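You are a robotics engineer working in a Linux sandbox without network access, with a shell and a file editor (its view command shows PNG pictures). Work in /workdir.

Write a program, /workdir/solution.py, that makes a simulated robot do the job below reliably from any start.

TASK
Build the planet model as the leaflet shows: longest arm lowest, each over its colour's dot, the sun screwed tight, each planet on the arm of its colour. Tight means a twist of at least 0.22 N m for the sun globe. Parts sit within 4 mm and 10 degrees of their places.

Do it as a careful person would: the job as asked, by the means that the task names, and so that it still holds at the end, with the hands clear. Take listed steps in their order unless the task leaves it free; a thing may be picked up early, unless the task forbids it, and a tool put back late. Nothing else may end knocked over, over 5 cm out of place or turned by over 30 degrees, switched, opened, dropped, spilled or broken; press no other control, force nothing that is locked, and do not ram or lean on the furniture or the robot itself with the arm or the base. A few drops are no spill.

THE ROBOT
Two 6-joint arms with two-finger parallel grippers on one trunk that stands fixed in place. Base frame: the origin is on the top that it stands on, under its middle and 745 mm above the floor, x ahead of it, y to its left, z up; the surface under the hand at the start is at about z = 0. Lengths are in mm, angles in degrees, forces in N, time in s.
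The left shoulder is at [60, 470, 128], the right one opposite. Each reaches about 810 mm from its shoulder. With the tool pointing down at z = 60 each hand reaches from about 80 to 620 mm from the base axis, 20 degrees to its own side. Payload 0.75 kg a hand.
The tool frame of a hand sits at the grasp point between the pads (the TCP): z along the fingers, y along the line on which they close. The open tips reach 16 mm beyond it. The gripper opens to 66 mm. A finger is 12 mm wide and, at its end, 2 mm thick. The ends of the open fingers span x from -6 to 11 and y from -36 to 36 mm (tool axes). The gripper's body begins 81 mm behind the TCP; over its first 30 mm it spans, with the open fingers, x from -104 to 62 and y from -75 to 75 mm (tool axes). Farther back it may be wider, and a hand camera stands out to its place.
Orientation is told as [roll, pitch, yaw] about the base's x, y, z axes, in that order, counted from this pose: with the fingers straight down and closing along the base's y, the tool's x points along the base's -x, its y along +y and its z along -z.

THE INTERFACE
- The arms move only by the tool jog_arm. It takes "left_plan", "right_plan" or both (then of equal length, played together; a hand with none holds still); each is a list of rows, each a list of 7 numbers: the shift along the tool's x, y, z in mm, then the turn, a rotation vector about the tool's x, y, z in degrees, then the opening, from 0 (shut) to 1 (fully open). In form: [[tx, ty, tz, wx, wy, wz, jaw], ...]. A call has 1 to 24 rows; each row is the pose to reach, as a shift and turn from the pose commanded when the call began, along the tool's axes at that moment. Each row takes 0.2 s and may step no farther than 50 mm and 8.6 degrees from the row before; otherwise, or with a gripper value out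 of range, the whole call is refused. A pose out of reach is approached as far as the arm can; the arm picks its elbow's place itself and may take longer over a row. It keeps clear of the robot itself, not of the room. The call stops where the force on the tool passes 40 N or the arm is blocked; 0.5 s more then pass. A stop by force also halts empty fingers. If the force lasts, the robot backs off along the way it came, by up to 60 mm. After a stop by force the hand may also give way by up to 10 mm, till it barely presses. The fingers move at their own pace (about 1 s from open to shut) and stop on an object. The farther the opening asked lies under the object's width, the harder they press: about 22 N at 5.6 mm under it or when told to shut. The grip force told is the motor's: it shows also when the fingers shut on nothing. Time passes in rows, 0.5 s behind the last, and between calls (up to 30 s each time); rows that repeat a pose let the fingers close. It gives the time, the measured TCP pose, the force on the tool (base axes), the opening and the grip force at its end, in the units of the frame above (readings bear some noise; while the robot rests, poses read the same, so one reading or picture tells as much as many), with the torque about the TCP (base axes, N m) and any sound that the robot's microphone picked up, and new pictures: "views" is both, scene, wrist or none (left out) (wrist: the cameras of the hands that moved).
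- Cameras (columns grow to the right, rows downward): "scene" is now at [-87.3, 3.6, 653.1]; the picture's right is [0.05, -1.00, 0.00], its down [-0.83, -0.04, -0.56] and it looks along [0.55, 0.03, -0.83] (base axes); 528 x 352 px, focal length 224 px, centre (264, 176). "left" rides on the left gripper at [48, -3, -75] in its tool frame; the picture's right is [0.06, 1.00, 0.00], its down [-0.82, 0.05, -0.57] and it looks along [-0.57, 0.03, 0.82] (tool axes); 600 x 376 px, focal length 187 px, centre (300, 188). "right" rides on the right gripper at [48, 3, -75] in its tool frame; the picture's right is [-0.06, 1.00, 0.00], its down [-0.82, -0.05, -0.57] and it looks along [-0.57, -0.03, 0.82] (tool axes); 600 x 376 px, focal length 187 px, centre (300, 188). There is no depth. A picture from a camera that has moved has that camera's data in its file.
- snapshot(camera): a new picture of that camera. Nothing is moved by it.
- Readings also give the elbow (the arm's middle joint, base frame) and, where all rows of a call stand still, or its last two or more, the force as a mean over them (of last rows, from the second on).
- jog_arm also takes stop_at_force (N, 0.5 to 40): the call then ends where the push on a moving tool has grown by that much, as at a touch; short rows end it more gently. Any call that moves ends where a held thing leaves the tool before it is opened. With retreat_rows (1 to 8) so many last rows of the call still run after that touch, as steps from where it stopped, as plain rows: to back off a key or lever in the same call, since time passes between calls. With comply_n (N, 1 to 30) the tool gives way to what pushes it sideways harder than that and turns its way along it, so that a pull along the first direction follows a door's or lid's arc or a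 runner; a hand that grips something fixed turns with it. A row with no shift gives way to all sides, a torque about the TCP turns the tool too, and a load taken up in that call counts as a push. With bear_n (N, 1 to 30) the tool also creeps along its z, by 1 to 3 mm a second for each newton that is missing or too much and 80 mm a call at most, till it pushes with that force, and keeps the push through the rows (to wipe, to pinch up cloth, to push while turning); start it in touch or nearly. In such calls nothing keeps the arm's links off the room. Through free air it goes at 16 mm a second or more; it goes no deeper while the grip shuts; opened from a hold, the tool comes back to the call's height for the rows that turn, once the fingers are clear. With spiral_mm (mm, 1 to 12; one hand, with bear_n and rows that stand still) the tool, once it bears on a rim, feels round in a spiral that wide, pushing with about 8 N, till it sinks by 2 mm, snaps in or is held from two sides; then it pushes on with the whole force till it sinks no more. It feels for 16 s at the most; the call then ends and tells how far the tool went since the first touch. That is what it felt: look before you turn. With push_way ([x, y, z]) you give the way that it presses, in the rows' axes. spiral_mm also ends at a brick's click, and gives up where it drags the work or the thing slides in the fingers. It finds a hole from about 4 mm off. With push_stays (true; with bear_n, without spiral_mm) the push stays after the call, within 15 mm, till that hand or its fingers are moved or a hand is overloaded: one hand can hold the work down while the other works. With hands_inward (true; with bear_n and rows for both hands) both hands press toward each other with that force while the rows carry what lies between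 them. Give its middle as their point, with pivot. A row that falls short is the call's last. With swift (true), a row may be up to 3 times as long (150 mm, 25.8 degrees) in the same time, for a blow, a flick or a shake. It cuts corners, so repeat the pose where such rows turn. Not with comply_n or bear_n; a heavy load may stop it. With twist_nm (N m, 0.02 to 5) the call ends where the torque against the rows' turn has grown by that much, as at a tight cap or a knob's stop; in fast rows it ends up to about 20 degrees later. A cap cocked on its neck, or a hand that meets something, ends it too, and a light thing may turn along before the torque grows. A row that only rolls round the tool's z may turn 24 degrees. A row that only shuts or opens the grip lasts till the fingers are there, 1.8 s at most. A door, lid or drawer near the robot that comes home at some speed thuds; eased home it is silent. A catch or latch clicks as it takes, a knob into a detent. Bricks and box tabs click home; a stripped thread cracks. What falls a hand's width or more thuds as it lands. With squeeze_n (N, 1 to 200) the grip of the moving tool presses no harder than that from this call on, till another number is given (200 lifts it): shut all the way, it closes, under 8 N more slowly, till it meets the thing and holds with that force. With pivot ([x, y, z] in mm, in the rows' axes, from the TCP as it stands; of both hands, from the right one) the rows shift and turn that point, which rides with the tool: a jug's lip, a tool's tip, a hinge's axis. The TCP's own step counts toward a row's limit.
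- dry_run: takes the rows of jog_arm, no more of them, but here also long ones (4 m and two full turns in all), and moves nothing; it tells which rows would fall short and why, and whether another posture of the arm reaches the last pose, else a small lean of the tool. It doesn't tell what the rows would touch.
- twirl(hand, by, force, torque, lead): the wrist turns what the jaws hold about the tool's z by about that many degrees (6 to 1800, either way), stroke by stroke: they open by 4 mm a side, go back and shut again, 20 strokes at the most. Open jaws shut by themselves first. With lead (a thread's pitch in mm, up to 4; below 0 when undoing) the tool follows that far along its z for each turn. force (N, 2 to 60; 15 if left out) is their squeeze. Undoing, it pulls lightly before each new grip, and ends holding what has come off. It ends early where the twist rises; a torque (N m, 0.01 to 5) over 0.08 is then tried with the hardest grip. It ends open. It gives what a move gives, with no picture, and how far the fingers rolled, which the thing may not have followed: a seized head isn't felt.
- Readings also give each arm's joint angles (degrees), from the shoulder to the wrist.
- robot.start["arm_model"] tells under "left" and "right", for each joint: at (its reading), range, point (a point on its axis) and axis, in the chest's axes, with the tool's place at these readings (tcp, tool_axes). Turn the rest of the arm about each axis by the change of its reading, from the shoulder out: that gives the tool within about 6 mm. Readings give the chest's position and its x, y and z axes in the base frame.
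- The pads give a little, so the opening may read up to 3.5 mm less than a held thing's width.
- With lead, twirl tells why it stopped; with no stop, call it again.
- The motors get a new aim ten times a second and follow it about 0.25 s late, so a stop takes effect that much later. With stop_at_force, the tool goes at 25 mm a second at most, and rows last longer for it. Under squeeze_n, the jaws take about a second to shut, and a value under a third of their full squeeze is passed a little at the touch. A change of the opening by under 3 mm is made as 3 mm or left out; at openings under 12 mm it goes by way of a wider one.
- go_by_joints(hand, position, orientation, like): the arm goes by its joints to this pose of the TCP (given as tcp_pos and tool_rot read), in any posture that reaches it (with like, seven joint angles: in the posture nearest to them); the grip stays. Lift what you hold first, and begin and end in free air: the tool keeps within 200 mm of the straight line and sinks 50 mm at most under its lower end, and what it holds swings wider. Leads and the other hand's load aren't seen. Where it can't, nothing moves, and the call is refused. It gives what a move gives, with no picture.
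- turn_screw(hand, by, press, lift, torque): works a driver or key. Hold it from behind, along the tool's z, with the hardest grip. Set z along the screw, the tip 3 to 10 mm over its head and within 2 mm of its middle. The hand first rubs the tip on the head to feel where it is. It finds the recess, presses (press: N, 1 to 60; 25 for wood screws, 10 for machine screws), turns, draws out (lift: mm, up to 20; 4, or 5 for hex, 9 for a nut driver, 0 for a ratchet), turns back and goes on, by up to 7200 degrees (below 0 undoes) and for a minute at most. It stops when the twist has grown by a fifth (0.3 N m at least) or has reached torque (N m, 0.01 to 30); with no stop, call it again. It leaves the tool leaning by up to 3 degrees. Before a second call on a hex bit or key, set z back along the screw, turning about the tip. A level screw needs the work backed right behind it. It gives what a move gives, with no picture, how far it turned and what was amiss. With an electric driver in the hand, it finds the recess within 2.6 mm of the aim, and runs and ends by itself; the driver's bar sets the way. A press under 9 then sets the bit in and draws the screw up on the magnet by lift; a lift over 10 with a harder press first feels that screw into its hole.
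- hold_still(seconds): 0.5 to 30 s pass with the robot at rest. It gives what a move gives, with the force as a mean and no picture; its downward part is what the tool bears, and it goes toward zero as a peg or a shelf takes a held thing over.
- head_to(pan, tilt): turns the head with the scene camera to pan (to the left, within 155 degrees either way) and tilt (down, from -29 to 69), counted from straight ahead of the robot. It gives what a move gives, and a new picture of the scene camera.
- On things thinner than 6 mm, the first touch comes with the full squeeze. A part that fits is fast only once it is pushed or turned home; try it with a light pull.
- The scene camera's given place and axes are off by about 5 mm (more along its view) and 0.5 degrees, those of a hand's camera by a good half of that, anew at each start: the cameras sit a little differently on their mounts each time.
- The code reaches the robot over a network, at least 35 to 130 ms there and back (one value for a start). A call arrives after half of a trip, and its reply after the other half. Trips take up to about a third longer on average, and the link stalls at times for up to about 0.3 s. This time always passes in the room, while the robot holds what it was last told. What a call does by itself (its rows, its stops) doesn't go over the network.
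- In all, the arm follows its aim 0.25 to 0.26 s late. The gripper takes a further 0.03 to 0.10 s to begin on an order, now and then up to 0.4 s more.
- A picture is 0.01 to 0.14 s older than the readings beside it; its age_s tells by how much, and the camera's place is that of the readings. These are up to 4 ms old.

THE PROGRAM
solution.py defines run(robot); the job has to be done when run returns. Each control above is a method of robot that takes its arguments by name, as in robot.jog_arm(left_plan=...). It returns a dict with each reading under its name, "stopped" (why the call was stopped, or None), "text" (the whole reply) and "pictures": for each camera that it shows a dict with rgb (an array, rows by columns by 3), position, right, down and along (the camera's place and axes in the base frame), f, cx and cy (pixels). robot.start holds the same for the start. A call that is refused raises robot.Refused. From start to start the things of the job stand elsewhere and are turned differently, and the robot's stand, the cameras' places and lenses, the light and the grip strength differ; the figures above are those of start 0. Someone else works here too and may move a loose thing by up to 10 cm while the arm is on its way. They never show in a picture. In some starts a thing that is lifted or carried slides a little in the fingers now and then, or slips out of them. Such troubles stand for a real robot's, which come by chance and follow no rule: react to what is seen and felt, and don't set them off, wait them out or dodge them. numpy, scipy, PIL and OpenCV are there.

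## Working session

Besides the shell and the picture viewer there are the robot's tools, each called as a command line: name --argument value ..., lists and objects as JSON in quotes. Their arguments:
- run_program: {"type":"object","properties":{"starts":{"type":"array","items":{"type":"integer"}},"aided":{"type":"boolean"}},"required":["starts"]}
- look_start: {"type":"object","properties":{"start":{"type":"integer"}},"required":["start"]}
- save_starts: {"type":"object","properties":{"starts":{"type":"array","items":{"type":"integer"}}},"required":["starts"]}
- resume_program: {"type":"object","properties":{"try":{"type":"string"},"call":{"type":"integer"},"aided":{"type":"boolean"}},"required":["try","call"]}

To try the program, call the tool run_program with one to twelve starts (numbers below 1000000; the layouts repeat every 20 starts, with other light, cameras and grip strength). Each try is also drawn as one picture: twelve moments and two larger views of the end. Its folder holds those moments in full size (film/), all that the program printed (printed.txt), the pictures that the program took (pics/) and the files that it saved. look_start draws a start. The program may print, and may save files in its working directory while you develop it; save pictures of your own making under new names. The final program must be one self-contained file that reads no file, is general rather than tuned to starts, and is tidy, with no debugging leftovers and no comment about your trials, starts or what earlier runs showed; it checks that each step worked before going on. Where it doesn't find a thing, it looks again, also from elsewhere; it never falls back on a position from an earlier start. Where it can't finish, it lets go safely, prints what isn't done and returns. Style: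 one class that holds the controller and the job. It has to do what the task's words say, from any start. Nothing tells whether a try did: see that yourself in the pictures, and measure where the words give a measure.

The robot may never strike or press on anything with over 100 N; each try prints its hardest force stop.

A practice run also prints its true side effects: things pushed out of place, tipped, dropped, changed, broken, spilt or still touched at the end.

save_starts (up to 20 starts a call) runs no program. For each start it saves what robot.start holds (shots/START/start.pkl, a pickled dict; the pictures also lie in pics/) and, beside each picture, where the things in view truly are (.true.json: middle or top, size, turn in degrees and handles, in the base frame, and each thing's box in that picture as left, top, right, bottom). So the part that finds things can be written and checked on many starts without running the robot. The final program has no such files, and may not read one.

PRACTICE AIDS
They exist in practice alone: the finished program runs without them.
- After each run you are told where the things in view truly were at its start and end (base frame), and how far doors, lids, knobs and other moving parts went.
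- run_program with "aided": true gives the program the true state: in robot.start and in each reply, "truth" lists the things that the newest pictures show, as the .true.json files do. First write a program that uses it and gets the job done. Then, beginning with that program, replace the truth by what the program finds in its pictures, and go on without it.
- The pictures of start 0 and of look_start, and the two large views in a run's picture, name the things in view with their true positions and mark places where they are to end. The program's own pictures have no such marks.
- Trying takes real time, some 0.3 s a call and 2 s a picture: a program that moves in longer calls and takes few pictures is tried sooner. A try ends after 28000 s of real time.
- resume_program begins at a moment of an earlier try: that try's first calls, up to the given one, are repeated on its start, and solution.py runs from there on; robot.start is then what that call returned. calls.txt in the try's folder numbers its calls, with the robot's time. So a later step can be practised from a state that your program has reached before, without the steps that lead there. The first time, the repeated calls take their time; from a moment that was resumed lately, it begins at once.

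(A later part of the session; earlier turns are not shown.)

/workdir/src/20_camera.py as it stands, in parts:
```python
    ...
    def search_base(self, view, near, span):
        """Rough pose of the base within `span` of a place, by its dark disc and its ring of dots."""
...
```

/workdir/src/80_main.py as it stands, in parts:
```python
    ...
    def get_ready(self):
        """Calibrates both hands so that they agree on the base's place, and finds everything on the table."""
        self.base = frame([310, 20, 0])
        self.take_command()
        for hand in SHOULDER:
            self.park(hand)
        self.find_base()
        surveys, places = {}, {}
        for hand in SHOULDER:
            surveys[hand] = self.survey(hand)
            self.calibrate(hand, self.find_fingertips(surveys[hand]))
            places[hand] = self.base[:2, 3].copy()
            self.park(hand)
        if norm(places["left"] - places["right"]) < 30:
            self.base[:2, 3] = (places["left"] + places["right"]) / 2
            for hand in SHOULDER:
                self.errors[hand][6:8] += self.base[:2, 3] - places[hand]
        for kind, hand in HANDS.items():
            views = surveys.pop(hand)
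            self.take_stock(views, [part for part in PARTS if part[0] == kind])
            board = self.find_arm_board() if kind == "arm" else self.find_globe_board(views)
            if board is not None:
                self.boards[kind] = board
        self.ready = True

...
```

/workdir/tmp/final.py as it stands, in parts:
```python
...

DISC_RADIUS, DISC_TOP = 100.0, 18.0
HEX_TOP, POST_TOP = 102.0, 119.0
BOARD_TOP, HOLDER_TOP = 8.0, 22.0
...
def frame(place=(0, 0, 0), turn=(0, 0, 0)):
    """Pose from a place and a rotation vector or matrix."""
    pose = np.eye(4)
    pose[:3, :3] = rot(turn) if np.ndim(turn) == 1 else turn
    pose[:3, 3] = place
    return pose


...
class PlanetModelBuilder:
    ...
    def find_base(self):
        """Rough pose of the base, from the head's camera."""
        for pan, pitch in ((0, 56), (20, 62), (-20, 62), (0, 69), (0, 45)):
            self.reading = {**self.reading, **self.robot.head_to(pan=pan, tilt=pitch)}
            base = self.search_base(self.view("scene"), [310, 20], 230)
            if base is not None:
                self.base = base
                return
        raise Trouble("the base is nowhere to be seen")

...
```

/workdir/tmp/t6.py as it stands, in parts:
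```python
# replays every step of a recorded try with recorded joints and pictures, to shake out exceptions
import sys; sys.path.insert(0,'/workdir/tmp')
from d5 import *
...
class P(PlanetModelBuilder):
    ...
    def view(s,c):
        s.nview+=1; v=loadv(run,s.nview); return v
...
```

```bash
cd /workdir; cat src/40_plan.py
```

```text
    # ------------------------------------------------------------------ room to move

    def carries(self, part):
        return any(part == held for held, _ in self.held.values())

    def obstacles(self, *skipped):
        """The parts, the globes' holders and the robot's mast and shoulders as spheres (x, y, z, radius)."""
        poses = {**self.loose, **{part: self.base @ pose for part, pose in self.mounted.items()}, BASE: self.base}
        spheres = [placed(part, pose) for part, pose in poses.items() if not self.carries(part) and part not in skipped]
        holders = apply(self.boards["globe"], HOLDERS) if "globe" in self.boards else []
        spheres += [[x, y, z, 7.5] for x, y, _ in holders for z in (11, 16)]
        spheres += [[0, 0, z, 55] for z in range(0, 600, 40)]
        spheres += [[x, y, z, 40] for x, y, _ in SHOULDER.values() for z in (40, 90)]
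        return np.vstack(spheres)

    def off_board(self, points):
        """How far points lie beside the nearest board; below 0 over it."""
        distance = np.full(points.shape[:-1], np.inf)
        for board in self.boards.values():
            beyond = abs(apply(inv(board), points)[..., :2]) - BOARD
            distance = np.minimum(distance, norm(np.maximum(beyond, 0), axis=-1) + np.minimum(beyond.max(-1), 0))
        return distance

    def floor(self, points, level):
        """Height of the ground: a given level, a board, the disc, the robot's foot plates or the leaning leaflet."""
        plates = np.hypot(points[:, 0] - SHOULDER["left"][0], abs(points[:, 1]) - SHOULDER["left"][1]) < 98
        disc = self.on_disc(points) & (not self.carries(BASE))
        steps = np.select([disc, plates, self.off_board(points) < 2.5], [DISC_TOP, 12.0, BOARD_TOP - 2], level)
        return np.maximum.reduce([np.full(len(points), level), steps, np.minimum(1.5 * (points[:, 0] - 526), 270)])

    @staticmethod
    def gripper_boxes(opening):
        boxes = GRIPPER.copy()
        boxes[:5, :, 1] += opening / 2
        return boxes

    def gripper_corners(self, tool, opening):
        """Corners of the fingers and of the gripper's body."""
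        half = self.gripper_boxes(opening)[:, list(np.ndindex(2, 2, 2)), [0, 1, 2]]
        corners = apply(tool, np.stack([half, half * [1, -1, 1]], 1))
        return corners[:5].reshape(-1, 3), corners[5:].reshape(-1, 3)

    def gripper_room(self, tool, opening, obstacles, ground=BOARD_TOP):
        """Smallest gap between the gripper and the room; the gripper's body is counted 5 mm larger than it is."""
        boxes, (fingers, body) = self.gripper_boxes(opening), self.gripper_corners(tool, opening)
        local = (obstacles[:, None, :3] - tool[:3, 3]) @ tool[:3, :3]
        local[..., 1] = abs(local[..., 1])
        gaps = norm(np.maximum(np.maximum(boxes[:, 0] - local, local - boxes[:, 1]), 0), axis=2) - obstacles[:, 3:]
        return min(gaps[:, :5].min(), gaps[:, 5:].min() - 5, (body[:, 2] - self.floor(body, BOARD_TOP + 5)).min() - 5,
                   (fingers[:, 2] - self.floor(fingers, ground)).min())

    @staticmethod
    def gap(spheres, obstacles):
        return (norm(spheres[:, None, :3] - obstacles[:, :3], axis=2) - spheres[:, 3:] - obstacles[:, 3]).min()

    def room(self, hand, tool, obstacles):
        """Smallest gap between a hand, with what it carries, and the room."""
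        room = self.gripper_room(tool, self.opening(hand), obstacles, HOLDER_TOP)
        if hand not in self.held:
            return room
        spheres = placed(self.held[hand][0], tool @ self.held[hand][1])
        body = np.array([[*SHOULDER[hand][:2], z, 75] for z in range(40, 400, 50)])
        heights = spheres[:, 2] - spheres[:, 3] - self.floor(spheres[:, :3], HOLDER_TOP)
        return min(room, self.gap(spheres, np.vstack([obstacles, body])), heights.min())

    def permitted(self, hand, tool, opening):
        """Whether a pose is in reach and, close to the robot's own body, whether the robot would go there."""
        angles = self.posture(hand, tool)
        if angles is None or min(norm(tool[:2, 3] - SHOULDER[hand][:2]), norm(tool[:2, 3])) > NEAR_BODY:
            return angles is not None
        start, end = self.exit_from(hand, self.command[hand], 250), self.exit_from(hand, angles, 190)
        low, high = self.dead_band(hand, angles) + [[-0.3], [0.3]]
        leads = [low, high, np.where(np.arange(6) == 1, low, high), np.where(np.arange(6) == 2, high, low)]
        way = start[1:] + list(np.linspace(start[-1], end[-1], 6)[1:]) + [end[1]] + [angles + lead for lead in leads]
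        origin = inv(self.forward(hand, self.command[hand]))
        plan, turn = [], np.zeros(3)
        for step in (origin @ self.forward(hand, each) for each in way):
            ways_round = np.array([rotvec(step), rotvec(step) - 360 * unit(rotvec(step))])
            turn = ways_round[norm(ways_round - turn, axis=1).argmin()]
            plan.append([*map(float, step[:3, 3]), *map(float, turn), opening / 66])
        short = re.search(r"fall short: row ([^(]*)", self.robot.dry_run(**{hand + "_plan": plan})["text"])
        return short is None or max(map(int, re.findall(r"\d+", short[1]))) < len(plan) - len(leads)

    @staticmethod
    def strain(hand, tool):
        """A cost for poses at which the arm is nearly straight, where it is least exact."""
        return 0.2 * max(0.0, norm(wrist_of(hand, tool)) - 530)

    @staticmethod
    def roll_of(hand, tool):
        """Roughly how far the wrist is rolled from its middle."""
        return abs(wrap(azimuth(-tool[:3, 0] + tool[:3, 2] * tool[2, 0]) - azimuth(tool[:3, 3] - SHOULDER[hand])))

    # ------------------------------------------------------------------ planning grips

    @staticmethod
    def ground_under(part, pose):
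        return DISC_TOP if part == BASE else float(np.clip(lowest(part, pose), -3, DISC_TOP))

    @staticmethod
    def in_holder(part, pose):
        return part[0] == "globe" and abs(pose[2, 3] - GLOBES[part[1]] - HOLDER_TOP) < 3.5 and tilt(pose) < 20

    def grips(self, part, pose):
        """Ways to take a part: (cost, tool pose, width of what is gripped, whether it can be mounted from there)."""
        if part == BASE:
            return self.base_grips(pose)
        return (self.arm_grips if part[0] == "arm" else self.globe_grips)(part[1], pose)

    def base_grips(self, pose):
        """The base is taken by the free part of its post or by the sun."""
        top = DISC_TOP + HUB_HEIGHT * sum(other[0] == "arm" for other in self.mounted)
        height, width = ((self.mounted[SUN][2, 3] - 9, 2 * GLOBES["sun"]) if SUN in self.mounted
                         else (max(top + 2.5, 70), 12 if top < 95 else 8))
        for way, lean in product(range(30, 360, 60), (0, -15, 15, 30, 45)):
            yield 0.1 * abs(lean), backed(pose @ frame(UP * height, tool_turn(way, lean)), 16), width, True

    @staticmethod
    def arm_grips(colour, pose):
        """An arm is mounted from a grip on its hub; by its cup it can only be laid down elsewhere."""
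        reach, height = ARMS[colour]
        for way, lean in product((-30, 30, -150, 150), (0, -10, 10, -20, 20)):
            tips = pose @ frame(UP * ((5.0 if colour == "purple" else 2.8) + abs(lean) / 12), tool_turn(way, lean))
            yield 0.3 * abs(lean) + 0.04 * abs(way), backed(tips, 16), HUB_FLATS, True
        for way, lean, inset in product(range(-150, 181, 30), range(-90, 91, 15), (11.5, 14)):
            tool = pose @ frame([reach, 0, height - 7], tool_turn(way, lean)) @ frame([-PAD_MIDDLE, 0, -inset])
            yield 0.05 * abs(lean) + 0.02 * abs(abs(way) - 90) + 3 * inset, tool, 2 * CUP_RADIUS, False

    def globe_grips(self, colour, pose):
        """A globe is taken across its middle; the ringed one, if there is room for it, by its ring's edge."""
        radius, start = GLOBES[colour], azimuth(pose[:3, 2]) if tilt(pose) > 1 else 0
        ring, beyond = RING_RADIUS * (colour == "yellow"), min(0.45 * radius + 1, 9)
        for way, lean in product(range(0, 360, 15), range(-36, 49, 6)):
            tool = frame(pose[:3, 3], tool_turn(start + way, lean)) @ frame([-PAD_MIDDLE, 0, beyond - 16])
            axis, leaning = pose[:3, 2] @ tool[:3, :3], 10 * (1 + tool[2, 2])
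            width = 2 * max(radius, ring * norm(axis[::2]))
            if ring and abs(axis[1]) > 0.15:
                yield 50 - 25 * abs(axis[1]) + leaning, tool, width, False
            elif abs(axis[1]) < 0.75:
                direct = self.foot_shows(colour, axis, 2.0)
                cost = 0.25 * abs(slant_of(axis) - 0.55 * least_slant(colour) - 16) if direct else leaning
                yield cost + 20 * abs(axis[1]), tool, width, direct

    @staticmethod
    def foot_shows(colour, axis, margin=0.0):
        """Whether the hand's camera has a good view of a held globe's foot, for its axis in the tool's frame."""
        least, most = least_slant(colour) - 4 + 2 * margin, 58 - 4 * margin
        return abs(axis[1]) < 0.35 - 0.04 * margin and least < slant_of(axis) < most

    def picks(self, hand, part, direct):
        """Grips that the hand can take now, the best first: (tool pose, width, opening).

        With `direct`, only those from which the part can be mounted.
        """
        pose = self.base if part == BASE else self.loose[part]
        obstacles, ground, options = self.obstacles(part), self.ground_under(part, pose), []
        own = placed(part, pose)
        for cost, tool, width, mountable in self.grips(part, pose):
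            if (direct and not mountable) or tool[2, 2] > -0.6:
                continue
            cost += 0.02 * self.roll_of(hand, tool) + self.strain(hand, tool) + sum(
                12 for other, failed in self.failed_grips if other == part and norm(rotvec(inv(failed) @ tool)) < 25)
            openings = []
            for spare in (16, 10, 6):
                opening = min(width + spare, 66)
                if (self.gripper_room(tool, opening, own, -50) > -0.5
                        and self.gripper_room(tool, opening, obstacles, ground - 1) > 1.5):
                    room = min(self.gripper_room(backed(tool, back), opening, obstacles, -50) for back in (0, 22, 45))
                    openings += [(cost + 0.4 * (16 - spare) + max(0, 10 - room), opening)] * int(room > 1.5)
                    if room > 10:
                        break
            if openings:
                options.append((*min(openings), tool, width))
        for _, opening, tool, width in sorted(options, key=lambda option: option[0]):
            if self.posture(hand, backed(tool, 45)) is not None and self.permitted(hand, tool, opening):
                yield tool, width, opening

    def seat_of(self, part):
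        """Where a part belongs, in the base's frame."""
        kind, colour = part
        if kind == "arm":
            return frame(UP * (DISC_TOP + HUB_HEIGHT * list(ARMS).index(colour)), [0, 0, DOTS[colour][0]])
        if part == SUN:
            return frame(UP * (DISC_TOP + HUB_HEIGHT * len(ARMS) + NECK_LENGTH + GLOBES["sun"]))
        (reach, height), arm = ARMS[colour], ("arm", colour)
        return frame(apply(self.mounted.get(arm, self.seat_of(arm)), [reach, 0, height]) + UP * GLOBES[colour])

    def in_seat(self, part, pose):
        """Whether a part at this pose is in its place; the sun may still stand high on its thread."""
        offset = inv(self.base @ self.seat_of(part)) @ pose
        turn = norm(rotvec(offset)) if part[0] == "arm" else tilt(offset)
        return norm(offset[:2, 3]) < 5 and -4 < offset[2, 3] < (12 if part == SUN else 4) and turn < 8

    def mounting(self, hand, part, grip, width):
        """The best pose of a part in its seat, for a part that is held like this; None if there is none."""
        seat, obstacles, options = self.base @ self.seat_of(part), self.obstacles(part), []
        rise = POST_TOP + 12 - seat[2, 3] if part[0] == "arm" else 32
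        for yaw in [0] if part[0] == "arm" else range(0, 360, 10):
            pose = seat @ frame(turn=[0, 0, yaw])
            tool = pose @ inv(grip)
            room = min(self.gripper_room(way, min(width + 8, 66), obstacles, DISC_TOP)
                       for way in (tool, backed(tool, 25), raised(tool, rise)))
            if room > 3 or part[0] == "arm":
                cost = 0.04 * self.roll_of(hand, tool) + self.strain(hand, tool) + max(0, 15 - room)
                options.append((cost, pose, tool))
        for _, pose, tool in sorted(options, key=lambda option: option[0]):
            if self.posture(hand, raised(tool, rise), 4.0) is not None and self.permitted(hand, tool, width):
                return pose
        return None

    def lays(self, part, grip, width, useful):
        """Ways to turn a held part for laying it down: (cost, its pose just above the origin).

        If the lay is to be useful, an arm must be upright enough to fall onto its underside.
        """
        options = []
        for lean in range(-55, 66, 5) if part[0] == "arm" else range(-35, 46, 5):
            pose = frame(turn=tool_turn(0, lean) @ grip[:3, :3])
            pose = raised(pose, 4 - lowest(part, pose))
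            fingers, body = self.gripper_corners(pose @ inv(grip), min(width + 12, 66))
            topples = part[0] == "arm" and tilt(pose) > 42 - 0.15 * ARMS[part[1]][1]
            if fingers[:, 2].min() > 2 and body[:, 2].min() > BOARD_TOP + 10 and not (useful and topples):
                cost = 0.5 * min(tilt(pose), 45) if part[0] == "arm" else 0.1 * abs(tilt(pose) - 65)
                options.append((cost + 0.03 * abs(lean), pose))
        return [(cost, frame(turn=[0, 0, way]) @ pose)
                for cost, pose in sorted(options, key=lambda option: option[0])[:14:2] for way in range(0, 360, 20)]

    def free_map(self, obstacles):
        """A function that tells how far points on the table are from other things and from the table's ends."""
        cells = np.moveaxis(np.mgrid[0:600:3, -660:660:3, 0:1], 0, -1)[:, :, 0].astype(float)
        table = (abs(cells[..., 0] - 290) < 230) & ((abs(cells[..., 1]) < 485) | (self.off_board(cells) < 0))
        free = np.uint8(table & ~self.on_disc(cells))
        for x, y, _, radius in obstacles:
            cv2.circle(free, (round((y + 660) / 3), round(x / 3)), round(radius / 3), 0, -1)
        distances = 3 * cv2.distanceTransform(free, cv2.DIST_L2, 5)
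        return lambda at: ndimage.map_coordinates(distances, [at[..., 0] / 3, (at[..., 1] + 660) / 3], order=0)

    def resting(self, hand, part, grip, width, useful=True):
        """A free place to put down a part that is held like this, if `useful` where it can be taken well; or None."""
        obstacles, options = self.obstacles(part), []
        free = self.free_map(obstacles)
        spots = np.mgrid[90:490:16, -560:561:16, 0:1].reshape(3, -1).T.astype(float)
        handy = abs(norm(spots[:, :2] - SHOULDER[hand][:2], axis=1) - 340) < 135
        spots = spots[handy & (abs(self.off_board(spots)) > 30) & (free(spots) > 25)]
        outward, blocks = spots - SHOULDER[hand] * [1, 1, 0], spots[:, :2] // 90 @ [100, 1]
        for cost, pose in self.lays(part, grip, width, useful):
            spheres = placed(part, pose)
            points = spots[:, None] + spheres[:, :3]
            gaps, astride = (free(points) - spheres[:, 3]).min(1), np.ptp(np.sign(self.off_board(points)), axis=1) > 0
            way = azimuth(pose[:3, 0 if part[0] == "arm" else 2])
            costs = (cost + 0.3 * np.maximum(0, 50 - gaps) + 6 * astride
                     + 0.05 * np.maximum(0, 270 - norm(outward, axis=1))
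                     + 0.05 * np.maximum(0, abs(wrap(way - azimuth(outward.T))) - 50))
            order = np.array([index for index in np.argsort(costs) if gaps[index] > 10], int)
            for index in order[np.unique(blocks[order], return_index=True)[1]]:
                turn = tool_turn(azimuth(outward[index]), 0) if part[0] == "arm" else tool_turn(way, -33)
                laid = frame(spots[index]) @ pose
                retake = frame(spots[index] + UP * 20, turn)
                options.append((costs[index] + 0.03 * self.roll_of(hand, laid @ inv(grip)), laid, retake))
        for _, pose, retake in sorted(options, key=lambda option: option[0]):
            tool = pose @ inv(grip)
            needed = [raised(tool, 45)] + [retake, backed(retake, 45)] * useful
            if (all(self.posture(hand, each) is not None for each in needed)
                    and self.gripper_room(tool, min(width + 12, 66), obstacles, 2) > 0
                    and (not useful or self.gripper_room(retake, 66, obstacles, -50) > 5)
                    and self.permitted(hand, tool, width)):
                return pose
        return None

    def plan_pick(self, hand, part, direct):
        """A grip from which the part can be mounted (direct) or at least be put down in a better way; or None."""
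        tried = []
        for tool, width, opening in self.picks(hand, part, direct):
            grip = inv(tool) @ self.loose[part]
            likeness = grip[:3, :3] if part[0] == "arm" else grip[:3, 2]
            if any(abs(likeness - other).max() < 0.02 for other in tried):
                continue
            if (self.mounting if direct else self.resting)(hand, part, grip, width) is not None:
                return tool, width, opening
            tried.append(likeness)
            if len(tried) > 12:
                break
        return None

    def overreach(self, base):
        """By how much each job that is left would exceed the hands' easy reach, with the base at this pose."""
        left, right = (norm(base[:2, 3] - shoulder[:2]) for shoulder in SHOULDER.values())
        arms_left = ("arm", "grey") not in self.mounted
        excess = [210 - base[0, 3], (left - 510) * arms_left, (right - 500) * (not self.tight)]
        for part in set(PLANETS) - set(self.mounted):
            angle, (reach, _) = azimuth(base[:3, 0]) + DOTS[part[1]][0], ARMS[part[1]]
            cup = base[:3, 3] + heading(angle) * reach
            wrists = cup + heading(angle + np.linspace(-1, 1, 11) * APPROACH.get(part[1], 150)) * 85 + UP * 335
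            far, near = norm(wrists - SHOULDER["right"], axis=1) - 555, 170 - norm(wrists[:, :2], axis=1)
            excess.append(max(np.maximum(far, near).min(), 145 - norm(cup[:2])))
        return np.maximum(excess, 0)

    def good_stands(self):
        """Poses for the base at which the hands can work on it, the best first."""
        lying = {part: placed(part, pose) for part, pose in self.loose.items() if not self.carries(part)}
        loose = np.vstack([*lying.values(), [0, 0, 0, 45]])
        globes = np.vstack([spheres for part, spheres in lying.items() if part[0] == "globe"] + [[0, 0, 0, 55]])
        arms = np.array([heading(DOTS[colour][0]) * ARMS[colour][0] * share for colour in ARMS for share in (0.7, 1)])
        options = []
        for x, y, turn in np.mgrid[200:301:10, -40:41:8, -170:181:10].reshape(3, -1).T:
            pose = frame([x, y, 0], [0, 0, azimuth(self.base[:3, 0]) + turn])
            nearest = (norm(loose[:, :2] - [x, y], axis=1) - loose[:, 3]).min()
            rim = min(nearest, self.off_board(pose[:3, 3]) + 4) - DISC_RADIUS
            beside = (norm(apply(pose, arms)[:, None, :2] - globes[:, :2], axis=2) - globes[:, 3]).min()
            cost = (1.5 * self.overreach(pose).sum() + 0.5 * max(0, 30 - rim) + 20 * max(0, 10 - rim)
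                    + 0.4 * max(0, 70 - beside) + max(0, 25 - beside) + 0.01 * abs(turn) * (1 + 3 * len(self.mounted)))
            options.append((cost, pose))
        return [pose for _, pose in sorted(options, key=lambda option: option[0])[:80]]
```

```bash
cd /workdir; cat > tmp/p1.py <<'E'
import sys; sys.path.insert(0,'/workdir/tmp'); from ed import *
sub('00', '''DISC_RADIUS, DISC_TOP = 100.0, 18.0
''', '''TABLE_MIDDLE = (310.0, 20.0, 0.0)
DISC_RADIUS, DISC_TOP = 100.0, 18.0
''')
sub('50', '''self.search_base(self.view("scene"), [310, 20], 230)''', '''self.search_base(self.view("scene"), TABLE_MIDDLE, 230)''')
sub('70' if 'frame([310, 20, 0])' in open('/workdir/src/70_globes.py').read() else '80', '''        self.base = frame([310, 20, 0])
''', '''        self.base = frame(TABLE_MIDDLE)
''')
E
python tmp/p1.py; python dev/build.py; python tmp/t6.py 044_start39 2>&1 | tail -15; cat tmp/sol_main.py; cmp solution.py tmp/sol_main.py
```

```text
2139 lines; longest 120 over 130: 0
38:True:0.0 60:True:0.0 82:True:0.0 119:True:7.7 141:True:0.0 168:True:0.0 185:True:0.0 205:True:7.8 226:True:0.0 247:True:0.0 265:True:0.0 290:True:0.0 307:True:0.0 328:True:0.0 344:True:0.0 365:True:0.0 383:True:0.0 417:True:0.0 434:True:0.0 443:True:0.0 459:end:4.6 483:end:197.8 566:True:0.0 581:True:0.3 599:True:0.0 620:True:2.6 651:True:0.0 668:True:2.8 713:True:0.0 728:True:2.2 753:True:0.0 768:end:0.5 773:end:0.5 782:True:2.7 815:True:16.7 833:True:2.4 854:True:0.0 871:end:5.0 894:True:0.0 909:end:4.1 937:end:0.0 941:end:0.0 943:end:0.0
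import sys; sys.path.insert(0,'/workdir/dev')
import devkit; ns,_=devkit.load(); globals().update(ns)
def run(robot):
    c=devkit.dev(PlanetModelBuilder)(robot)
    devkit.guarded(c,c.build)
```

run_program --starts '[40,41,44,46,50,51,52,54,55,57,58,59]' --aided true

```text
start 40: the program ran to its end; ended at 1612 s after 998 calls; force stops 0; side effects: none; picture: runs/045_start40/film.png
truly, at the start (base frame, mm): planet model base middle [354.0, 97.0, 60.0], turned -38.0 degrees; purple planet arm middle [302.0, 352.0, 55.0], turned 1.0 degrees; neptune globe middle [364.0, -173.0, 27.0], turned 107.0 degrees; teal planet arm middle [292.0, 468.0, 50.0], turned 1.0 degrees; uranus globe middle [183.0, -440.0, 10.0], turned -36.0 degrees; yellow planet arm middle [286.0, 294.0, 44.0], turned 1.0 degrees; saturn globe middle [340.0, -265.0, 33.0], turned 180.0 degrees; orange planet arm middle [277.0, 410.0, 39.0], turned 1.0 degrees; jupiter globe middle [422.0, -147.0, 34.0], turned 142.0 degrees; red planet arm middle [443.0, 412.0, 33.0], turned -179.0 degrees; mars globe middle [255.0, -298.0, 23.0], turned -67.0 degrees; blue planet arm middle [451.0, 296.0, 28.0], turned -179.0 degrees; earth globe middle [340.0, -345.0, 27.0], turned 180.0 degrees; white planet arm middle [455.0, 470.0, 22.0], turned -179.0 degrees; venus globe middle [191.0, -185.0, 25.0], turned 175.0 degrees; grey planet arm middle [463.0, 354.0, 17.0], turned -179.0 degrees
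truly, at the end (base frame, mm): planet model base middle [251.0, -5.0, 60.0], turned 152.0 degrees; purple planet arm middle [186.0, 31.0, 65.0], turned 151.0 degrees; neptune globe middle [115.0, 71.0, 121.0], turned 177.0 degrees; teal planet arm middle [310.0, -37.0, 71.0], turned -28.0 degrees; uranus globe middle [374.0, -71.0, 121.0], turned 33.0 degrees; yellow planet arm middle [253.0, -64.0, 76.0], turned -88.0 degrees; saturn globe middle [254.0, -129.0, 124.0], turned -159.0 degrees; orange planet arm middle [249.0, 46.0, 82.0], turned 92.0 degrees; jupiter globe middle [247.0, 103.0, 127.0], turned 114.0 degrees; red planet arm middle [215.0, -28.0, 87.0], turned -148.0 degrees; mars globe middle [173.0, -54.0, 116.0], turned -31.0 degrees; blue planet arm middle [282.0, 14.0, 92.0], turned 32.0 degrees; earth globe middle [318.0, 36.0, 118.0], turned -114.0 degrees; white planet arm middle [225.0, 9.0, 98.0], turned 151.0 degrees; venus globe middle [193.0, 27.0, 118.0], turned 166.0 degrees; grey planet arm middle [271.0, -16.0, 103.0], turned -29.0 degrees
The planet model is built.

start 41: the program ran to its end; ended at 1717 s after 1077 calls; force stops 0; side effects: none; picture: runs/045_start41/film.png
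truly, at the start (base frame, mm): planet model base middle [284.0, 14.0, 60.0], turned -110.0 degrees; purple planet arm middle [270.0, 298.0, 55.0], turned -2.0 degrees; neptune globe middle [445.0, -184.0, 19.0], turned -119.0 degrees; teal planet arm middle [265.0, 415.0, 50.0], turned -2.0 degrees; uranus globe middle [195.0, -232.0, 18.0], turned 29.0 degrees; yellow planet arm middle [252.0, 241.0, 44.0], turned -2.0 degrees; saturn globe middle [340.0, -315.0, 33.0], turned 180.0 degrees; orange planet arm middle [248.0, 357.0, 39.0], turned -2.0 degrees; jupiter globe middle [459.0, -245.0, 34.0], turned 70.0 degrees; red planet arm middle [414.0, 352.0, 33.0], turned 178.0 degrees; mars globe middle [238.0, -357.0, 23.0], turned 170.0 degrees; blue planet arm middle [417.0, 236.0, 28.0], turned 178.0 degrees; earth globe middle [386.0, -219.0, 25.0], turned -158.0 degrees; white planet arm middle [429.0, 410.0, 22.0], turned 178.0 degrees; venus globe middle [291.0, -371.0, 25.0], turned -154.0 degrees; grey planet arm middle [432.0, 293.0, 17.0], turned 178.0 degrees
truly, at the end (base frame, mm): planet model base middle [266.0, -13.0, 60.0], turned 149.0 degrees; purple planet arm middle [203.0, 27.0, 65.0], turned 148.0 degrees; neptune globe middle [134.0, 70.0, 121.0], turned -39.0 degrees; teal planet arm middle [324.0, -47.0, 71.0], turned -31.0 degrees; uranus globe middle [386.0, -84.0, 121.0], turned 69.0 degrees; yellow planet arm middle [265.0, -72.0, 76.0], turned -91.0 degrees; saturn globe middle [264.0, -137.0, 124.0], turned -143.0 degrees; orange planet arm middle [267.0, 38.0, 82.0], turned 89.0 degrees; jupiter globe middle [267.0, 95.0, 127.0], turned -61.0 degrees; red planet arm middle [229.0, -34.0, 87.0], turned -151.0 degrees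; mars globe middle [186.0, -58.0, 116.0], turned -160.0 degrees; blue planet arm middle [298.0, 5.0, 92.0], turned 29.0 degrees; earth globe middle [335.0, 25.0, 118.0], turned -148.0 degrees; white planet arm middle [241.0, 2.0, 98.0], turned 149.0 degrees; venus globe middle [210.0, 21.0, 118.0], turned -125.0 degrees; grey planet arm middle [286.0, -25.0, 103.0], turned -32.0 degrees
The planet model is built.

start 44: the program ran to its end; ended at 1501 s after 973 calls; force stops 0; side effects: none; picture: runs/045_start44/film.png
truly, at the start (base frame, mm): planet model base middle [260.0, 91.0, 60.0], turned -174.0 degrees; purple planet arm middle [269.0, 368.0, 55.0], turned -11.0 degrees; neptune globe middle [440.0, -265.0, 29.0], turned -180.0 degrees; teal planet arm middle [284.0, 484.0, 50.0], turned -11.0 degrees; uranus globe middle [197.0, -364.0, 28.0], turned 150.0 degrees; yellow planet arm middle [173.0, 321.0, 44.0], turned -179.0 degrees; saturn globe middle [340.0, -265.0, 33.0], turned -180.0 degrees; orange planet arm middle [257.0, 430.0, 39.0], turned -11.0 degrees; jupiter globe middle [384.0, -180.0, 34.0], turned 59.0 degrees; red planet arm middle [420.0, 398.0, 33.0], turned 169.0 degrees; mars globe middle [258.0, -192.0, 23.0], turned 44.0 degrees; blue planet arm middle [387.0, 257.0, 28.0], turned -20.0 degrees; earth globe middle [340.0, -345.0, 27.0], turned -180.0 degrees; white planet arm middle [444.0, 452.0, 22.0], turned 169.0 degrees; venus globe middle [167.0, -183.0, 17.0], turned -103.0 degrees; grey planet arm middle [428.0, 337.0, 17.0], turned 169.0 degrees
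truly, at the end (base frame, mm): planet model base middle [257.0, -11.0, 60.0], turned 145.0 degrees; purple planet arm middle [196.0, 32.0, 65.0], turned 145.0 degrees; neptune globe middle [130.0, 79.0, 121.0], turned -97.0 degrees; teal planet arm middle [312.0, -50.0, 71.0], turned -35.0 degrees; uranus globe middle [372.0, -92.0, 121.0], turned -105.0 degrees; yellow planet arm middle [252.0, -70.0, 76.0], turned -95.0 degrees; saturn globe middle [246.0, -135.0, 124.0], turned -133.0 degrees; orange planet arm middle [261.0, 39.0, 82.0], turned 85.0 degrees; jupiter globe middle [266.0, 96.0, 127.0], turned 70.0 degrees; red planet arm middle [218.0, -29.0, 87.0], turned -155.0 degrees; mars globe middle [173.0, -50.0, 116.0], turned -31.0 degrees; blue planet arm middle [290.0, 4.0, 92.0], turned 25.0 degrees; earth globe middle [328.0, 22.0, 118.0], turned -119.0 degrees; white planet arm middle [233.0, 6.0, 98.0], turned 144.0 degrees; venus globe middle [204.0, 27.0, 118.0], turned -118.0 degrees; grey planet arm middle [276.0, -25.0, 103.0], turned -35.0 degrees
The planet model is built.

start 46: the program ran to its end; ended at 1688 s after 1049 calls; force stops 0; side effects: none; picture: runs/045_start46/film.png
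truly, at the start (base frame, mm): planet model base middle [344.0, 36.0, 60.0], turned -82.0 degrees; purple planet arm middle [294.0, 362.0, 55.0], turned -3.0 degrees; neptune globe middle [473.0, -202.0, 27.0], turned -146.0 degrees; teal planet arm middle [291.0, 478.0, 50.0], turned -3.0 degrees; uranus globe middle [236.0, -381.0, 28.0], turned 59.0 degrees; yellow planet arm middle [275.0, 305.0, 44.0], turned -3.0 degrees; saturn globe middle [340.0, -265.0, 33.0], turned 180.0 degrees; orange planet arm middle [272.0, 421.0, 39.0], turned -3.0 degrees; jupiter globe middle [354.0, -139.0, 26.0], turned 12.0 degrees; mars globe middle [284.0, -208.0, 23.0], turned 154.0 degrees; blue planet arm middle [392.0, 232.0, 20.0], turned -163.0 degrees; earth globe middle [323.0, -326.0, 25.0], turned -22.0 degrees; venus globe middle [200.0, -302.0, 25.0], turned -77.0 degrees; grey planet arm middle [455.0, 354.0, 17.0], turned 177.0 degrees; sun globe middle [454.0, -129.0, 25.0], turned 171.0 degrees; planet board middle [340.0, -265.0, 11.0], turned -90.0 degrees
truly, at the end (base frame, mm): planet model base middle [261.0, -13.0, 60.0], turned 149.0 degrees; purple planet arm middle [198.0, 27.0, 65.0], turned 148.0 degrees; neptune globe middle [130.0, 70.0, 121.0], turned -58.0 degrees; teal planet arm middle [318.0, -48.0, 71.0], turned -31.0 degrees; uranus globe middle [381.0, -86.0, 121.0], turned 84.0 degrees; yellow planet arm middle [260.0, -72.0, 76.0], turned -92.0 degrees; saturn globe middle [258.0, -137.0, 124.0], turned -144.0 degrees; orange planet arm middle [262.0, 38.0, 82.0], turned 89.0 degrees; jupiter globe middle [263.0, 95.0, 127.0], turned -17.0 degrees; red planet arm middle [224.0, -33.0, 87.0], turned -152.0 degrees; mars globe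 middle [181.0, -57.0, 116.0], turned -167.0 degrees; blue planet arm middle [293.0, 4.0, 92.0], turned 29.0 degrees; earth globe middle [330.0, 25.0, 118.0], turned -72.0 degrees; white planet arm middle [236.0, 3.0, 98.0], turned 148.0 degrees; venus globe middle [205.0, 21.0, 118.0], turned -67.0 degrees; grey planet arm middle [281.0, -25.0, 103.0], turned -32.0 degrees
The planet model is built.

start 50: the program ran to its end; ended at 1604 s after 992 calls; force stops 0; side effects: none; picture: runs/045_start50/film.png
truly, at the start (base frame, mm): planet model base middle [351.0, 14.0, 60.0], turned -104.0 degrees; purple planet arm middle [272.0, 274.0, 55.0], turned 1.0 degrees; neptune globe middle [380.0, -268.0, 27.0], turned 4.0 degrees; teal planet arm middle [117.0, 321.0, 10.0], turned -90.0 degrees; uranus globe middle [170.0, -306.0, 20.0], turned -13.0 degrees; yellow planet arm middle [257.0, 216.0, 44.0], turned 1.0 degrees; saturn globe middle [340.0, -365.0, 33.0], turned 180.0 degrees; orange planet arm middle [247.0, 332.0, 39.0], turned 1.0 degrees; jupiter globe middle [456.0, -303.0, 34.0], turned 63.0 degrees; red planet arm middle [413.0, 334.0, 33.0], turned -179.0 degrees; mars globe middle [164.0, -373.0, 15.0], turned 22.0 degrees; blue planet arm middle [421.0, 218.0, 28.0], turned -179.0 degrees; earth globe middle [340.0, -445.0, 27.0], turned 180.0 degrees; white planet arm middle [426.0, 392.0, 22.0], turned -179.0 degrees; venus globe middle [266.0, -325.0, 25.0], turned 169.0 degrees; grey planet arm middle [434.0, 276.0, 17.0], turned -179.0 degrees
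truly, at the end (base frame, mm): planet model base middle [263.0, -18.0, 60.0], turned 144.0 degrees; purple planet arm middle [203.0, 26.0, 65.0], turned 143.0 degrees; neptune globe middle [139.0, 75.0, 121.0], turned 67.0 degrees; teal planet arm middle [318.0, -57.0, 71.0], turned -35.0 degrees; uranus globe middle [377.0, -99.0, 121.0], turned 14.0 degrees; yellow planet arm middle [257.0, -77.0, 76.0], turned -96.0 degrees; saturn globe middle [251.0, -141.0, 124.0], turned -116.0 degrees; orange planet arm middle [267.0, 33.0, 82.0], turned 85.0 degrees; jupiter globe middle [272.0, 90.0, 127.0], turned 96.0 degrees; red planet arm middle [224.0, -36.0, 87.0], turned -156.0 degrees; blue planet arm middle [296.0, -3.0, 92.0], turned 24.0 degrees; earth globe middle [335.0, 15.0, 118.0], turned -85.0 degrees; white planet arm middle [239.0, -1.0, 98.0], turned 144.0 degrees; venus globe middle [210.0, 20.0, 118.0], turned -175.0 degrees; grey planet arm middle [282.0, -32.0, 103.0], turned -37.0 degrees; sun globe middle [263.0, -18.0, 137.0], turned -138.0 degrees
The planet model is built.

start 51: the program ran to its end; ended at 1870 s after 1255 calls; force stops 0; side effects: none; picture: runs/045_start51/film.png
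truly, at the start (base frame, mm): planet model base middle [360.0, 159.0, 60.0], turned 89.0 degrees; purple planet arm middle [290.0, 411.0, 55.0], turned -6.0 degrees; neptune globe middle [440.0, -215.0, 29.0], turned 180.0 degrees; teal planet arm middle [240.0, 539.0, 50.0], turned 2.0 degrees; uranus globe middle [292.0, -342.0, 20.0], turned -59.0 degrees; yellow planet arm middle [292.0, 357.0, 44.0], turned -1.0 degrees; saturn globe middle [338.0, -116.0, 31.0], turned -99.0 degrees; orange planet arm middle [272.0, 471.0, 39.0], turned -6.0 degrees; jupiter globe middle [421.0, -82.0, 26.0], turned -175.0 degrees; red planet arm middle [438.0, 453.0, 33.0], turned 174.0 degrees; mars globe middle [295.0, -265.0, 23.0], turned -12.0 degrees; blue planet arm middle [431.0, 337.0, 28.0], turned 174.0 degrees; earth globe middle [340.0, -295.0, 27.0], turned 180.0 degrees; white planet arm middle [457.0, 509.0, 22.0], turned 174.0 degrees; venus globe middle [237.0, -178.0, 25.0], turned -108.0 degrees; grey planet arm middle [450.0, 393.0, 17.0], turned 174.0 degrees
truly, at the end (base frame, mm): planet model base middle [267.0, 12.0, 60.0], turned 147.0 degrees; purple planet arm middle [205.0, 53.0, 65.0], turned 146.0 degrees; neptune globe middle [137.0, 98.0, 121.0], turned -116.0 degrees; teal planet arm middle [322.0, -25.0, 71.0], turned -34.0 degrees; uranus globe middle [384.0, -65.0, 121.0], turned -86.0 degrees; yellow planet arm middle [263.0, -47.0, 76.0], turned -94.0 degrees; saturn globe middle [259.0, -111.0, 124.0], turned -111.0 degrees; orange planet arm middle [270.0, 63.0, 82.0], turned 87.0 degrees; jupiter globe middle [273.0, 120.0, 127.0], turned 128.0 degrees; red planet arm middle [229.0, -7.0, 87.0], turned -153.0 degrees;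 mars globe middle [185.0, -29.0, 116.0], turned 13.0 degrees; blue planet arm middle [299.0, 28.0, 92.0], turned 26.0 degrees; earth globe middle [337.0, 47.0, 118.0], turned -162.0 degrees; white planet arm middle [242.0, 29.0, 98.0], turned 146.0 degrees; venus globe middle [212.0, 49.0, 118.0], turned -112.0 degrees; grey planet arm middle [286.0, -1.0, 103.0], turned -35.0 degrees
The planet model is built.

start 52: the program ran to its end; ended at 1602 s after 971 calls; force stops 0; side effects: none; picture: runs/045_start52/film.png
truly, at the start (base frame, mm): planet model base middle [244.0, 8.0, 60.0], turned -92.0 degrees; purple planet arm middle [305.0, 299.0, 55.0], turned 1.0 degrees; neptune globe middle [500.0, -180.0, 19.0], turned 163.0 degrees; teal planet arm middle [296.0, 415.0, 50.0], turned 1.0 degrees; uranus globe middle [224.0, -324.0, 28.0], turned 9.0 degrees; yellow planet arm middle [290.0, 241.0, 44.0], turned 1.0 degrees; saturn globe middle [340.0, -315.0, 33.0], turned 180.0 degrees; orange planet arm middle [280.0, 357.0, 39.0], turned 1.0 degrees; jupiter globe middle [487.0, -259.0, 34.0], turned 65.0 degrees; red planet arm middle [433.0, 182.0, 30.0], turned -37.0 degrees; mars globe middle [278.0, -303.0, 23.0], turned 112.0 degrees; blue planet arm middle [434.0, 259.0, 28.0], turned 179.0 degrees; earth globe middle [426.0, -220.0, 24.0], turned 144.0 degrees; white planet arm middle [459.0, 417.0, 22.0], turned -179.0 degrees; venus globe middle [262.0, -380.0, 25.0], turned 177.0 degrees; grey planet arm middle [467.0, 301.0, 17.0], turned -179.0 degrees
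truly, at the end (base frame, mm): planet model base middle [258.0, -19.0, 60.0], turned 146.0 degrees; purple planet arm middle [197.0, 24.0, 65.0], turned 145.0 degrees; neptune globe middle [131.0, 71.0, 121.0], turned -120.0 degrees; teal planet arm middle [314.0, -56.0, 71.0], turned -34.0 degrees; uranus globe middle [374.0, -97.0, 121.0], turned 25.0 degrees; yellow planet arm middle [254.0, -78.0, 76.0], turned -94.0 degrees; saturn globe middle [250.0, -142.0, 124.0], turned -131.0 degrees; orange planet arm middle [262.0, 32.0, 82.0], turned 86.0 degrees; jupiter globe middle [266.0, 88.0, 127.0], turned 90.0 degrees; red planet arm middle [220.0, -38.0, 87.0], turned -154.0 degrees; mars globe middle [176.0, -60.0, 116.0], turned 148.0 degrees; blue planet arm middle [291.0, -3.0, 92.0], turned 26.0 degrees; earth globe middle [329.0, 16.0, 118.0], turned 48.0 degrees; white planet arm middle [234.0, -2.0, 98.0], turned 146.0 degrees; venus globe middle [204.0, 18.0, 118.0], turned -166.0 degrees; grey planet arm middle [278.0, -33.0, 103.0], turned -35.0 degrees
The planet model is built.

start 54: the program ran to its end; ended at 1631 s after 1032 calls; force stops 0; side effects: none; picture: runs/045_start54/film.png
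truly, at the start (base frame, mm): planet model base middle [292.0, 64.0, 60.0], turned -92.0 degrees; purple planet arm middle [284.0, 351.0, 55.0], turned 2.0 degrees; neptune globe middle [497.0, -164.0, 19.0], turned 170.0 degrees; teal planet arm middle [273.0, 467.0, 50.0], turned 2.0 degrees; uranus globe middle [168.0, -280.0, 20.0], turned 98.0 degrees; yellow planet arm middle [269.0, 293.0, 44.0], turned 2.0 degrees; saturn globe middle [340.0, -265.0, 33.0], turned 180.0 degrees; orange planet arm middle [258.0, 408.0, 39.0], turned 2.0 degrees; jupiter globe middle [437.0, -152.0, 22.0], turned 28.0 degrees; red planet arm middle [424.0, 413.0, 33.0], turned -178.0 degrees; mars globe middle [281.0, -389.0, 15.0], turned -87.0 degrees; blue planet arm middle [466.0, 256.0, 28.0], turned -46.0 degrees; earth globe middle [329.0, -321.0, 25.0], turned 26.0 degrees; white planet arm middle [436.0, 471.0, 22.0], turned -178.0 degrees; venus globe middle [155.0, -191.0, 17.0], turned 83.0 degrees; grey planet arm middle [446.0, 355.0, 17.0], turned -178.0 degrees
truly, at the end (base frame, mm): planet model base middle [262.0, -12.0, 60.0], turned 148.0 degrees; purple planet arm middle [199.0, 29.0, 65.0], turned 147.0 degrees; neptune globe middle [131.0, 73.0, 121.0], turned -111.0 degrees; teal planet arm middle [318.0, -48.0, 71.0], turned -32.0 degrees; uranus globe middle [381.0, -86.0, 121.0], turned 32.0 degrees; yellow planet arm middle [259.0, -71.0, 76.0], turned -92.0 degrees; saturn globe middle [257.0, -136.0, 124.0], turned -132.0 degrees; orange planet arm middle [263.0, 39.0, 82.0], turned 88.0 degrees; jupiter globe middle [265.0, 96.0, 127.0], turned -174.0 degrees; red planet arm middle [224.0, -32.0, 87.0], turned -152.0 degrees; mars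 globe middle [181.0, -55.0, 116.0], turned -101.0 degrees; blue planet arm middle [294.0, 5.0, 92.0], turned 28.0 degrees; earth globe middle [332.0, 24.0, 118.0], turned 34.0 degrees; white planet arm middle [237.0, 3.0, 98.0], turned 148.0 degrees; venus globe middle [206.0, 23.0, 118.0], turned 61.0 degrees; grey planet arm middle [281.0, -25.0, 103.0], turned -33.0 degrees
The planet model is built.

start 55: the program ran to its end; ended at 1364 s after 797 calls; force stops 0; side effects: none; picture: runs/045_start55/film.png
truly, at the start (base frame, mm): planet model base middle [325.0, -40.0, 60.0], turned 159.0 degrees; purple planet arm middle [285.0, 296.0, 55.0], turned 0.0 degrees; neptune globe middle [497.0, -260.0, 19.0], turned 101.0 degrees; teal planet arm middle [258.0, 433.0, 50.0], turned -158.0 degrees; uranus globe middle [152.0, -290.0, 20.0], turned -100.0 degrees; yellow planet arm middle [269.0, 238.0, 44.0], turned 0.0 degrees; saturn globe middle [340.0, -315.0, 33.0], turned 180.0 degrees; orange planet arm middle [261.0, 354.0, 39.0], turned 0.0 degrees; jupiter globe middle [385.0, -249.0, 34.0], turned -161.0 degrees; red planet arm middle [427.0, 354.0, 33.0], turned 180.0 degrees; mars globe middle [303.0, -426.0, 23.0], turned 31.0 degrees; blue planet arm middle [468.0, 212.0, 28.0], turned -78.0 degrees; earth globe middle [340.0, -395.0, 27.0], turned 180.0 degrees; white planet arm middle [440.0, 412.0, 22.0], turned 180.0 degrees; venus globe middle [246.0, -223.0, 25.0], turned 79.0 degrees; grey planet arm middle [447.0, 296.0, 17.0], turned 180.0 degrees
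truly, at the end (base frame, mm): planet model base middle [277.0, -11.0, 60.0], turned 149.0 degrees; purple planet arm middle [214.0, 29.0, 65.0], turned 148.0 degrees; neptune globe middle [145.0, 72.0, 121.0], turned 171.0 degrees; teal planet arm middle [334.0, -45.0, 71.0], turned -31.0 degrees; uranus globe middle [397.0, -82.0, 121.0], turned -122.0 degrees; yellow planet arm middle [276.0, -69.0, 76.0], turned -91.0 degrees; saturn globe middle [275.0, -134.0, 124.0], turned -137.0 degrees; orange planet arm middle [278.0, 40.0, 82.0], turned 90.0 degrees; jupiter globe middle [278.0, 98.0, 127.0], turned -126.0 degrees; red planet arm middle [240.0, -31.0, 87.0], turned -151.0 degrees; mars globe middle [197.0, -55.0, 116.0], turned 92.0 degrees; blue planet arm middle [309.0, 7.0, 92.0], turned 29.0 degrees; earth globe middle [346.0, 27.0, 118.0], turned -141.0 degrees; white planet arm middle [252.0, 4.0, 98.0], turned 149.0 degrees; venus globe middle [220.0, 23.0, 118.0], turned 89.0 degrees; grey planet arm middle [297.0, -23.0, 103.0], turned -31.0 degrees
The planet model is built.

start 57: the program ran to its end; ended at 1464 s after 941 calls; force stops 0; side effects: none; picture: runs/045_start57/film.png
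truly, at the start (base frame, mm): planet model base middle [273.0, 90.0, 60.0], turned 114.0 degrees; purple planet arm middle [290.0, 366.0, 55.0], turned -3.0 degrees; neptune globe middle [384.0, -137.0, 19.0], turned 126.0 degrees; teal planet arm middle [289.0, 482.0, 50.0], turned -3.0 degrees; uranus globe middle [145.0, -356.0, 20.0], turned 111.0 degrees; yellow planet arm middle [271.0, 309.0, 44.0], turned -3.0 degrees; saturn globe middle [340.0, -265.0, 33.0], turned 180.0 degrees; orange planet arm middle [270.0, 425.0, 39.0], turned -3.0 degrees; jupiter globe middle [427.0, -229.0, 34.0], turned 16.0 degrees; red planet arm middle [436.0, 417.0, 33.0], turned 177.0 degrees; mars globe middle [311.0, -188.0, 23.0], turned 139.0 degrees; blue planet arm middle [436.0, 300.0, 28.0], turned 177.0 degrees; earth globe middle [340.0, -345.0, 27.0], turned 180.0 degrees; white planet arm middle [452.0, 474.0, 22.0], turned 177.0 degrees; venus globe middle [220.0, -203.0, 25.0], turned -154.0 degrees; grey planet arm middle [452.0, 358.0, 17.0], turned 177.0 degrees
truly, at the end (base frame, mm): planet model base middle [235.0, -19.0, 60.0], turned 25.0 degrees; purple planet arm middle [303.0, 12.0, 65.0], turned 25.0 degrees; neptune globe middle [377.0, 47.0, 121.0], turned 120.0 degrees; teal planet arm middle [174.0, -47.0, 71.0], turned -155.0 degrees; uranus globe middle [108.0, -77.0, 121.0], turned -60.0 degrees; yellow planet arm middle [188.0, 15.0, 76.0], turned 144.0 degrees; saturn globe middle [135.0, 53.0, 124.0], turned -86.0 degrees; orange planet arm middle [277.0, -49.0, 82.0], turned -35.0 degrees; jupiter globe middle [324.0, -81.0, 127.0], turned 40.0 degrees; red planet arm middle [239.0, 23.0, 87.0], turned 85.0 degrees; blue planet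 arm middle [232.0, -55.0, 92.0], turned -95.0 degrees; earth globe middle [228.0, -98.0, 118.0], turned -149.0 degrees; white planet arm middle [262.0, -7.0, 98.0], turned 25.0 degrees; venus globe middle [295.0, 8.0, 118.0], turned -99.0 degrees; grey planet arm middle [214.0, -29.0, 103.0], turned -156.0 degrees; mercury globe middle [187.0, -41.0, 115.0], turned -101.0 degrees
The planet model is built.

start 58: the program ran to its end; ended at 1642 s after 1103 calls; force stops 0; side effects: none; picture: runs/045_start58/film.png
truly, at the start (base frame, mm): planet model base middle [352.0, 25.0, 60.0], turned -80.0 degrees; purple planet arm middle [275.0, 357.0, 55.0], turned 0.0 degrees; neptune globe middle [440.0, -265.0, 29.0], turned 180.0 degrees; teal planet arm middle [268.0, 473.0, 50.0], turned 0.0 degrees; uranus globe middle [299.0, -198.0, 28.0], turned -115.0 degrees; yellow planet arm middle [259.0, 299.0, 44.0], turned 0.0 degrees; saturn globe middle [340.0, -265.0, 33.0], turned 180.0 degrees; orange planet arm middle [252.0, 415.0, 39.0], turned 0.0 degrees; jupiter globe middle [413.0, -212.0, 34.0], turned -110.0 degrees; red planet arm middle [418.0, 414.0, 33.0], turned 180.0 degrees; mars globe middle [173.0, -324.0, 15.0], turned -74.0 degrees; blue planet arm middle [424.0, 298.0, 28.0], turned 180.0 degrees; earth globe middle [507.0, -225.0, 9.0], turned -135.0 degrees; white planet arm middle [431.0, 472.0, 22.0], turned 180.0 degrees; venus globe middle [277.0, -265.0, 25.0], turned -117.0 degrees; grey planet arm middle [437.0, 356.0, 17.0], turned 180.0 degrees
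truly, at the end (base frame, mm): planet model base middle [263.0, -1.0, 60.0], turned 149.0 degrees; purple planet arm middle [199.0, 38.0, 65.0], turned 149.0 degrees; neptune globe middle [130.0, 80.0, 121.0], turned -92.0 degrees; teal planet arm middle [320.0, -35.0, 71.0], turned -31.0 degrees; uranus globe middle [383.0, -73.0, 121.0], turned -106.0 degrees; yellow planet arm middle [262.0, -60.0, 76.0], turned -91.0 degrees; saturn globe middle [260.0, -124.0, 124.0], turned -143.0 degrees; orange planet arm middle [264.0, 50.0, 82.0], turned 89.0 degrees; jupiter globe middle [265.0, 107.0, 127.0], turned -70.0 degrees; red planet arm middle [226.0, -21.0, 87.0], turned -151.0 degrees; mars globe middle [182.0, -45.0, 116.0], turned 16.0 degrees; blue planet arm middle [295.0, 17.0, 92.0], turned 29.0 degrees; earth globe middle [332.0, 37.0, 118.0], turned -60.0 degrees; white planet arm middle [238.0, 15.0, 98.0], turned 148.0 degrees; venus globe middle [207.0, 34.0, 118.0], turned -109.0 degrees; grey planet arm middle [283.0, -13.0, 103.0], turned -32.0 degrees
The planet model is built.

start 59: the program ran to its end; ended at 1651 s after 971 calls; force stops 0; side effects: none; picture: runs/045_start59/film.png
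truly, at the start (base frame, mm): planet model base middle [247.0, 99.0, 60.0], turned 59.0 degrees; purple planet arm middle [303.0, 409.0, 55.0], turned 1.0 degrees; neptune globe middle [440.0, -215.0, 29.0], turned 180.0 degrees; teal planet arm middle [293.0, 524.0, 50.0], turned 1.0 degrees; uranus globe middle [207.0, -228.0, 28.0], turned 144.0 degrees; yellow planet arm middle [288.0, 350.0, 44.0], turned 1.0 degrees; saturn globe middle [340.0, -215.0, 33.0], turned 180.0 degrees; orange planet arm middle [278.0, 466.0, 39.0], turned 1.0 degrees; jupiter globe middle [466.0, -91.0, 26.0], turned 7.0 degrees; red planet arm middle [445.0, 469.0, 33.0], turned -179.0 degrees; mars globe middle [241.0, -183.0, 23.0], turned 23.0 degrees; blue planet arm middle [453.0, 353.0, 28.0], turned -179.0 degrees; earth globe middle [332.0, -331.0, 25.0], turned 55.0 degrees; white planet arm middle [457.0, 527.0, 22.0], turned -179.0 degrees; venus globe middle [234.0, -352.0, 9.0], turned 33.0 degrees; grey planet arm middle [465.0, 411.0, 17.0], turned -179.0 degrees
truly, at the end (base frame, mm): planet model base middle [262.0, 13.0, 60.0], turned 141.0 degrees; purple planet arm middle [205.0, 61.0, 65.0], turned 140.0 degrees; neptune globe middle [143.0, 114.0, 121.0], turned -121.0 degrees; teal planet arm middle [314.0, -30.0, 71.0], turned -39.0 degrees; uranus globe middle [371.0, -76.0, 121.0], turned 135.0 degrees; yellow planet arm middle [253.0, -45.0, 76.0], turned -99.0 degrees; saturn globe middle [243.0, -109.0, 124.0], turned -153.0 degrees; orange planet arm middle [270.0, 63.0, 82.0], turned 81.0 degrees; jupiter globe middle [278.0, 120.0, 127.0], turned -23.0 degrees; red planet arm middle [222.0, -2.0, 87.0], turned -159.0 degrees; mars globe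 middle [176.0, -20.0, 116.0], turned 43.0 degrees; blue planet arm middle [296.0, 26.0, 92.0], turned 21.0 degrees; earth globe middle [336.0, 41.0, 118.0], turned -82.0 degrees; white planet arm middle [239.0, 31.0, 98.0], turned 141.0 degrees; venus globe middle [211.0, 54.0, 118.0], turned -137.0 degrees; grey planet arm middle [280.0, -3.0, 103.0], turned -40.0 degrees
The planet model is built.
```

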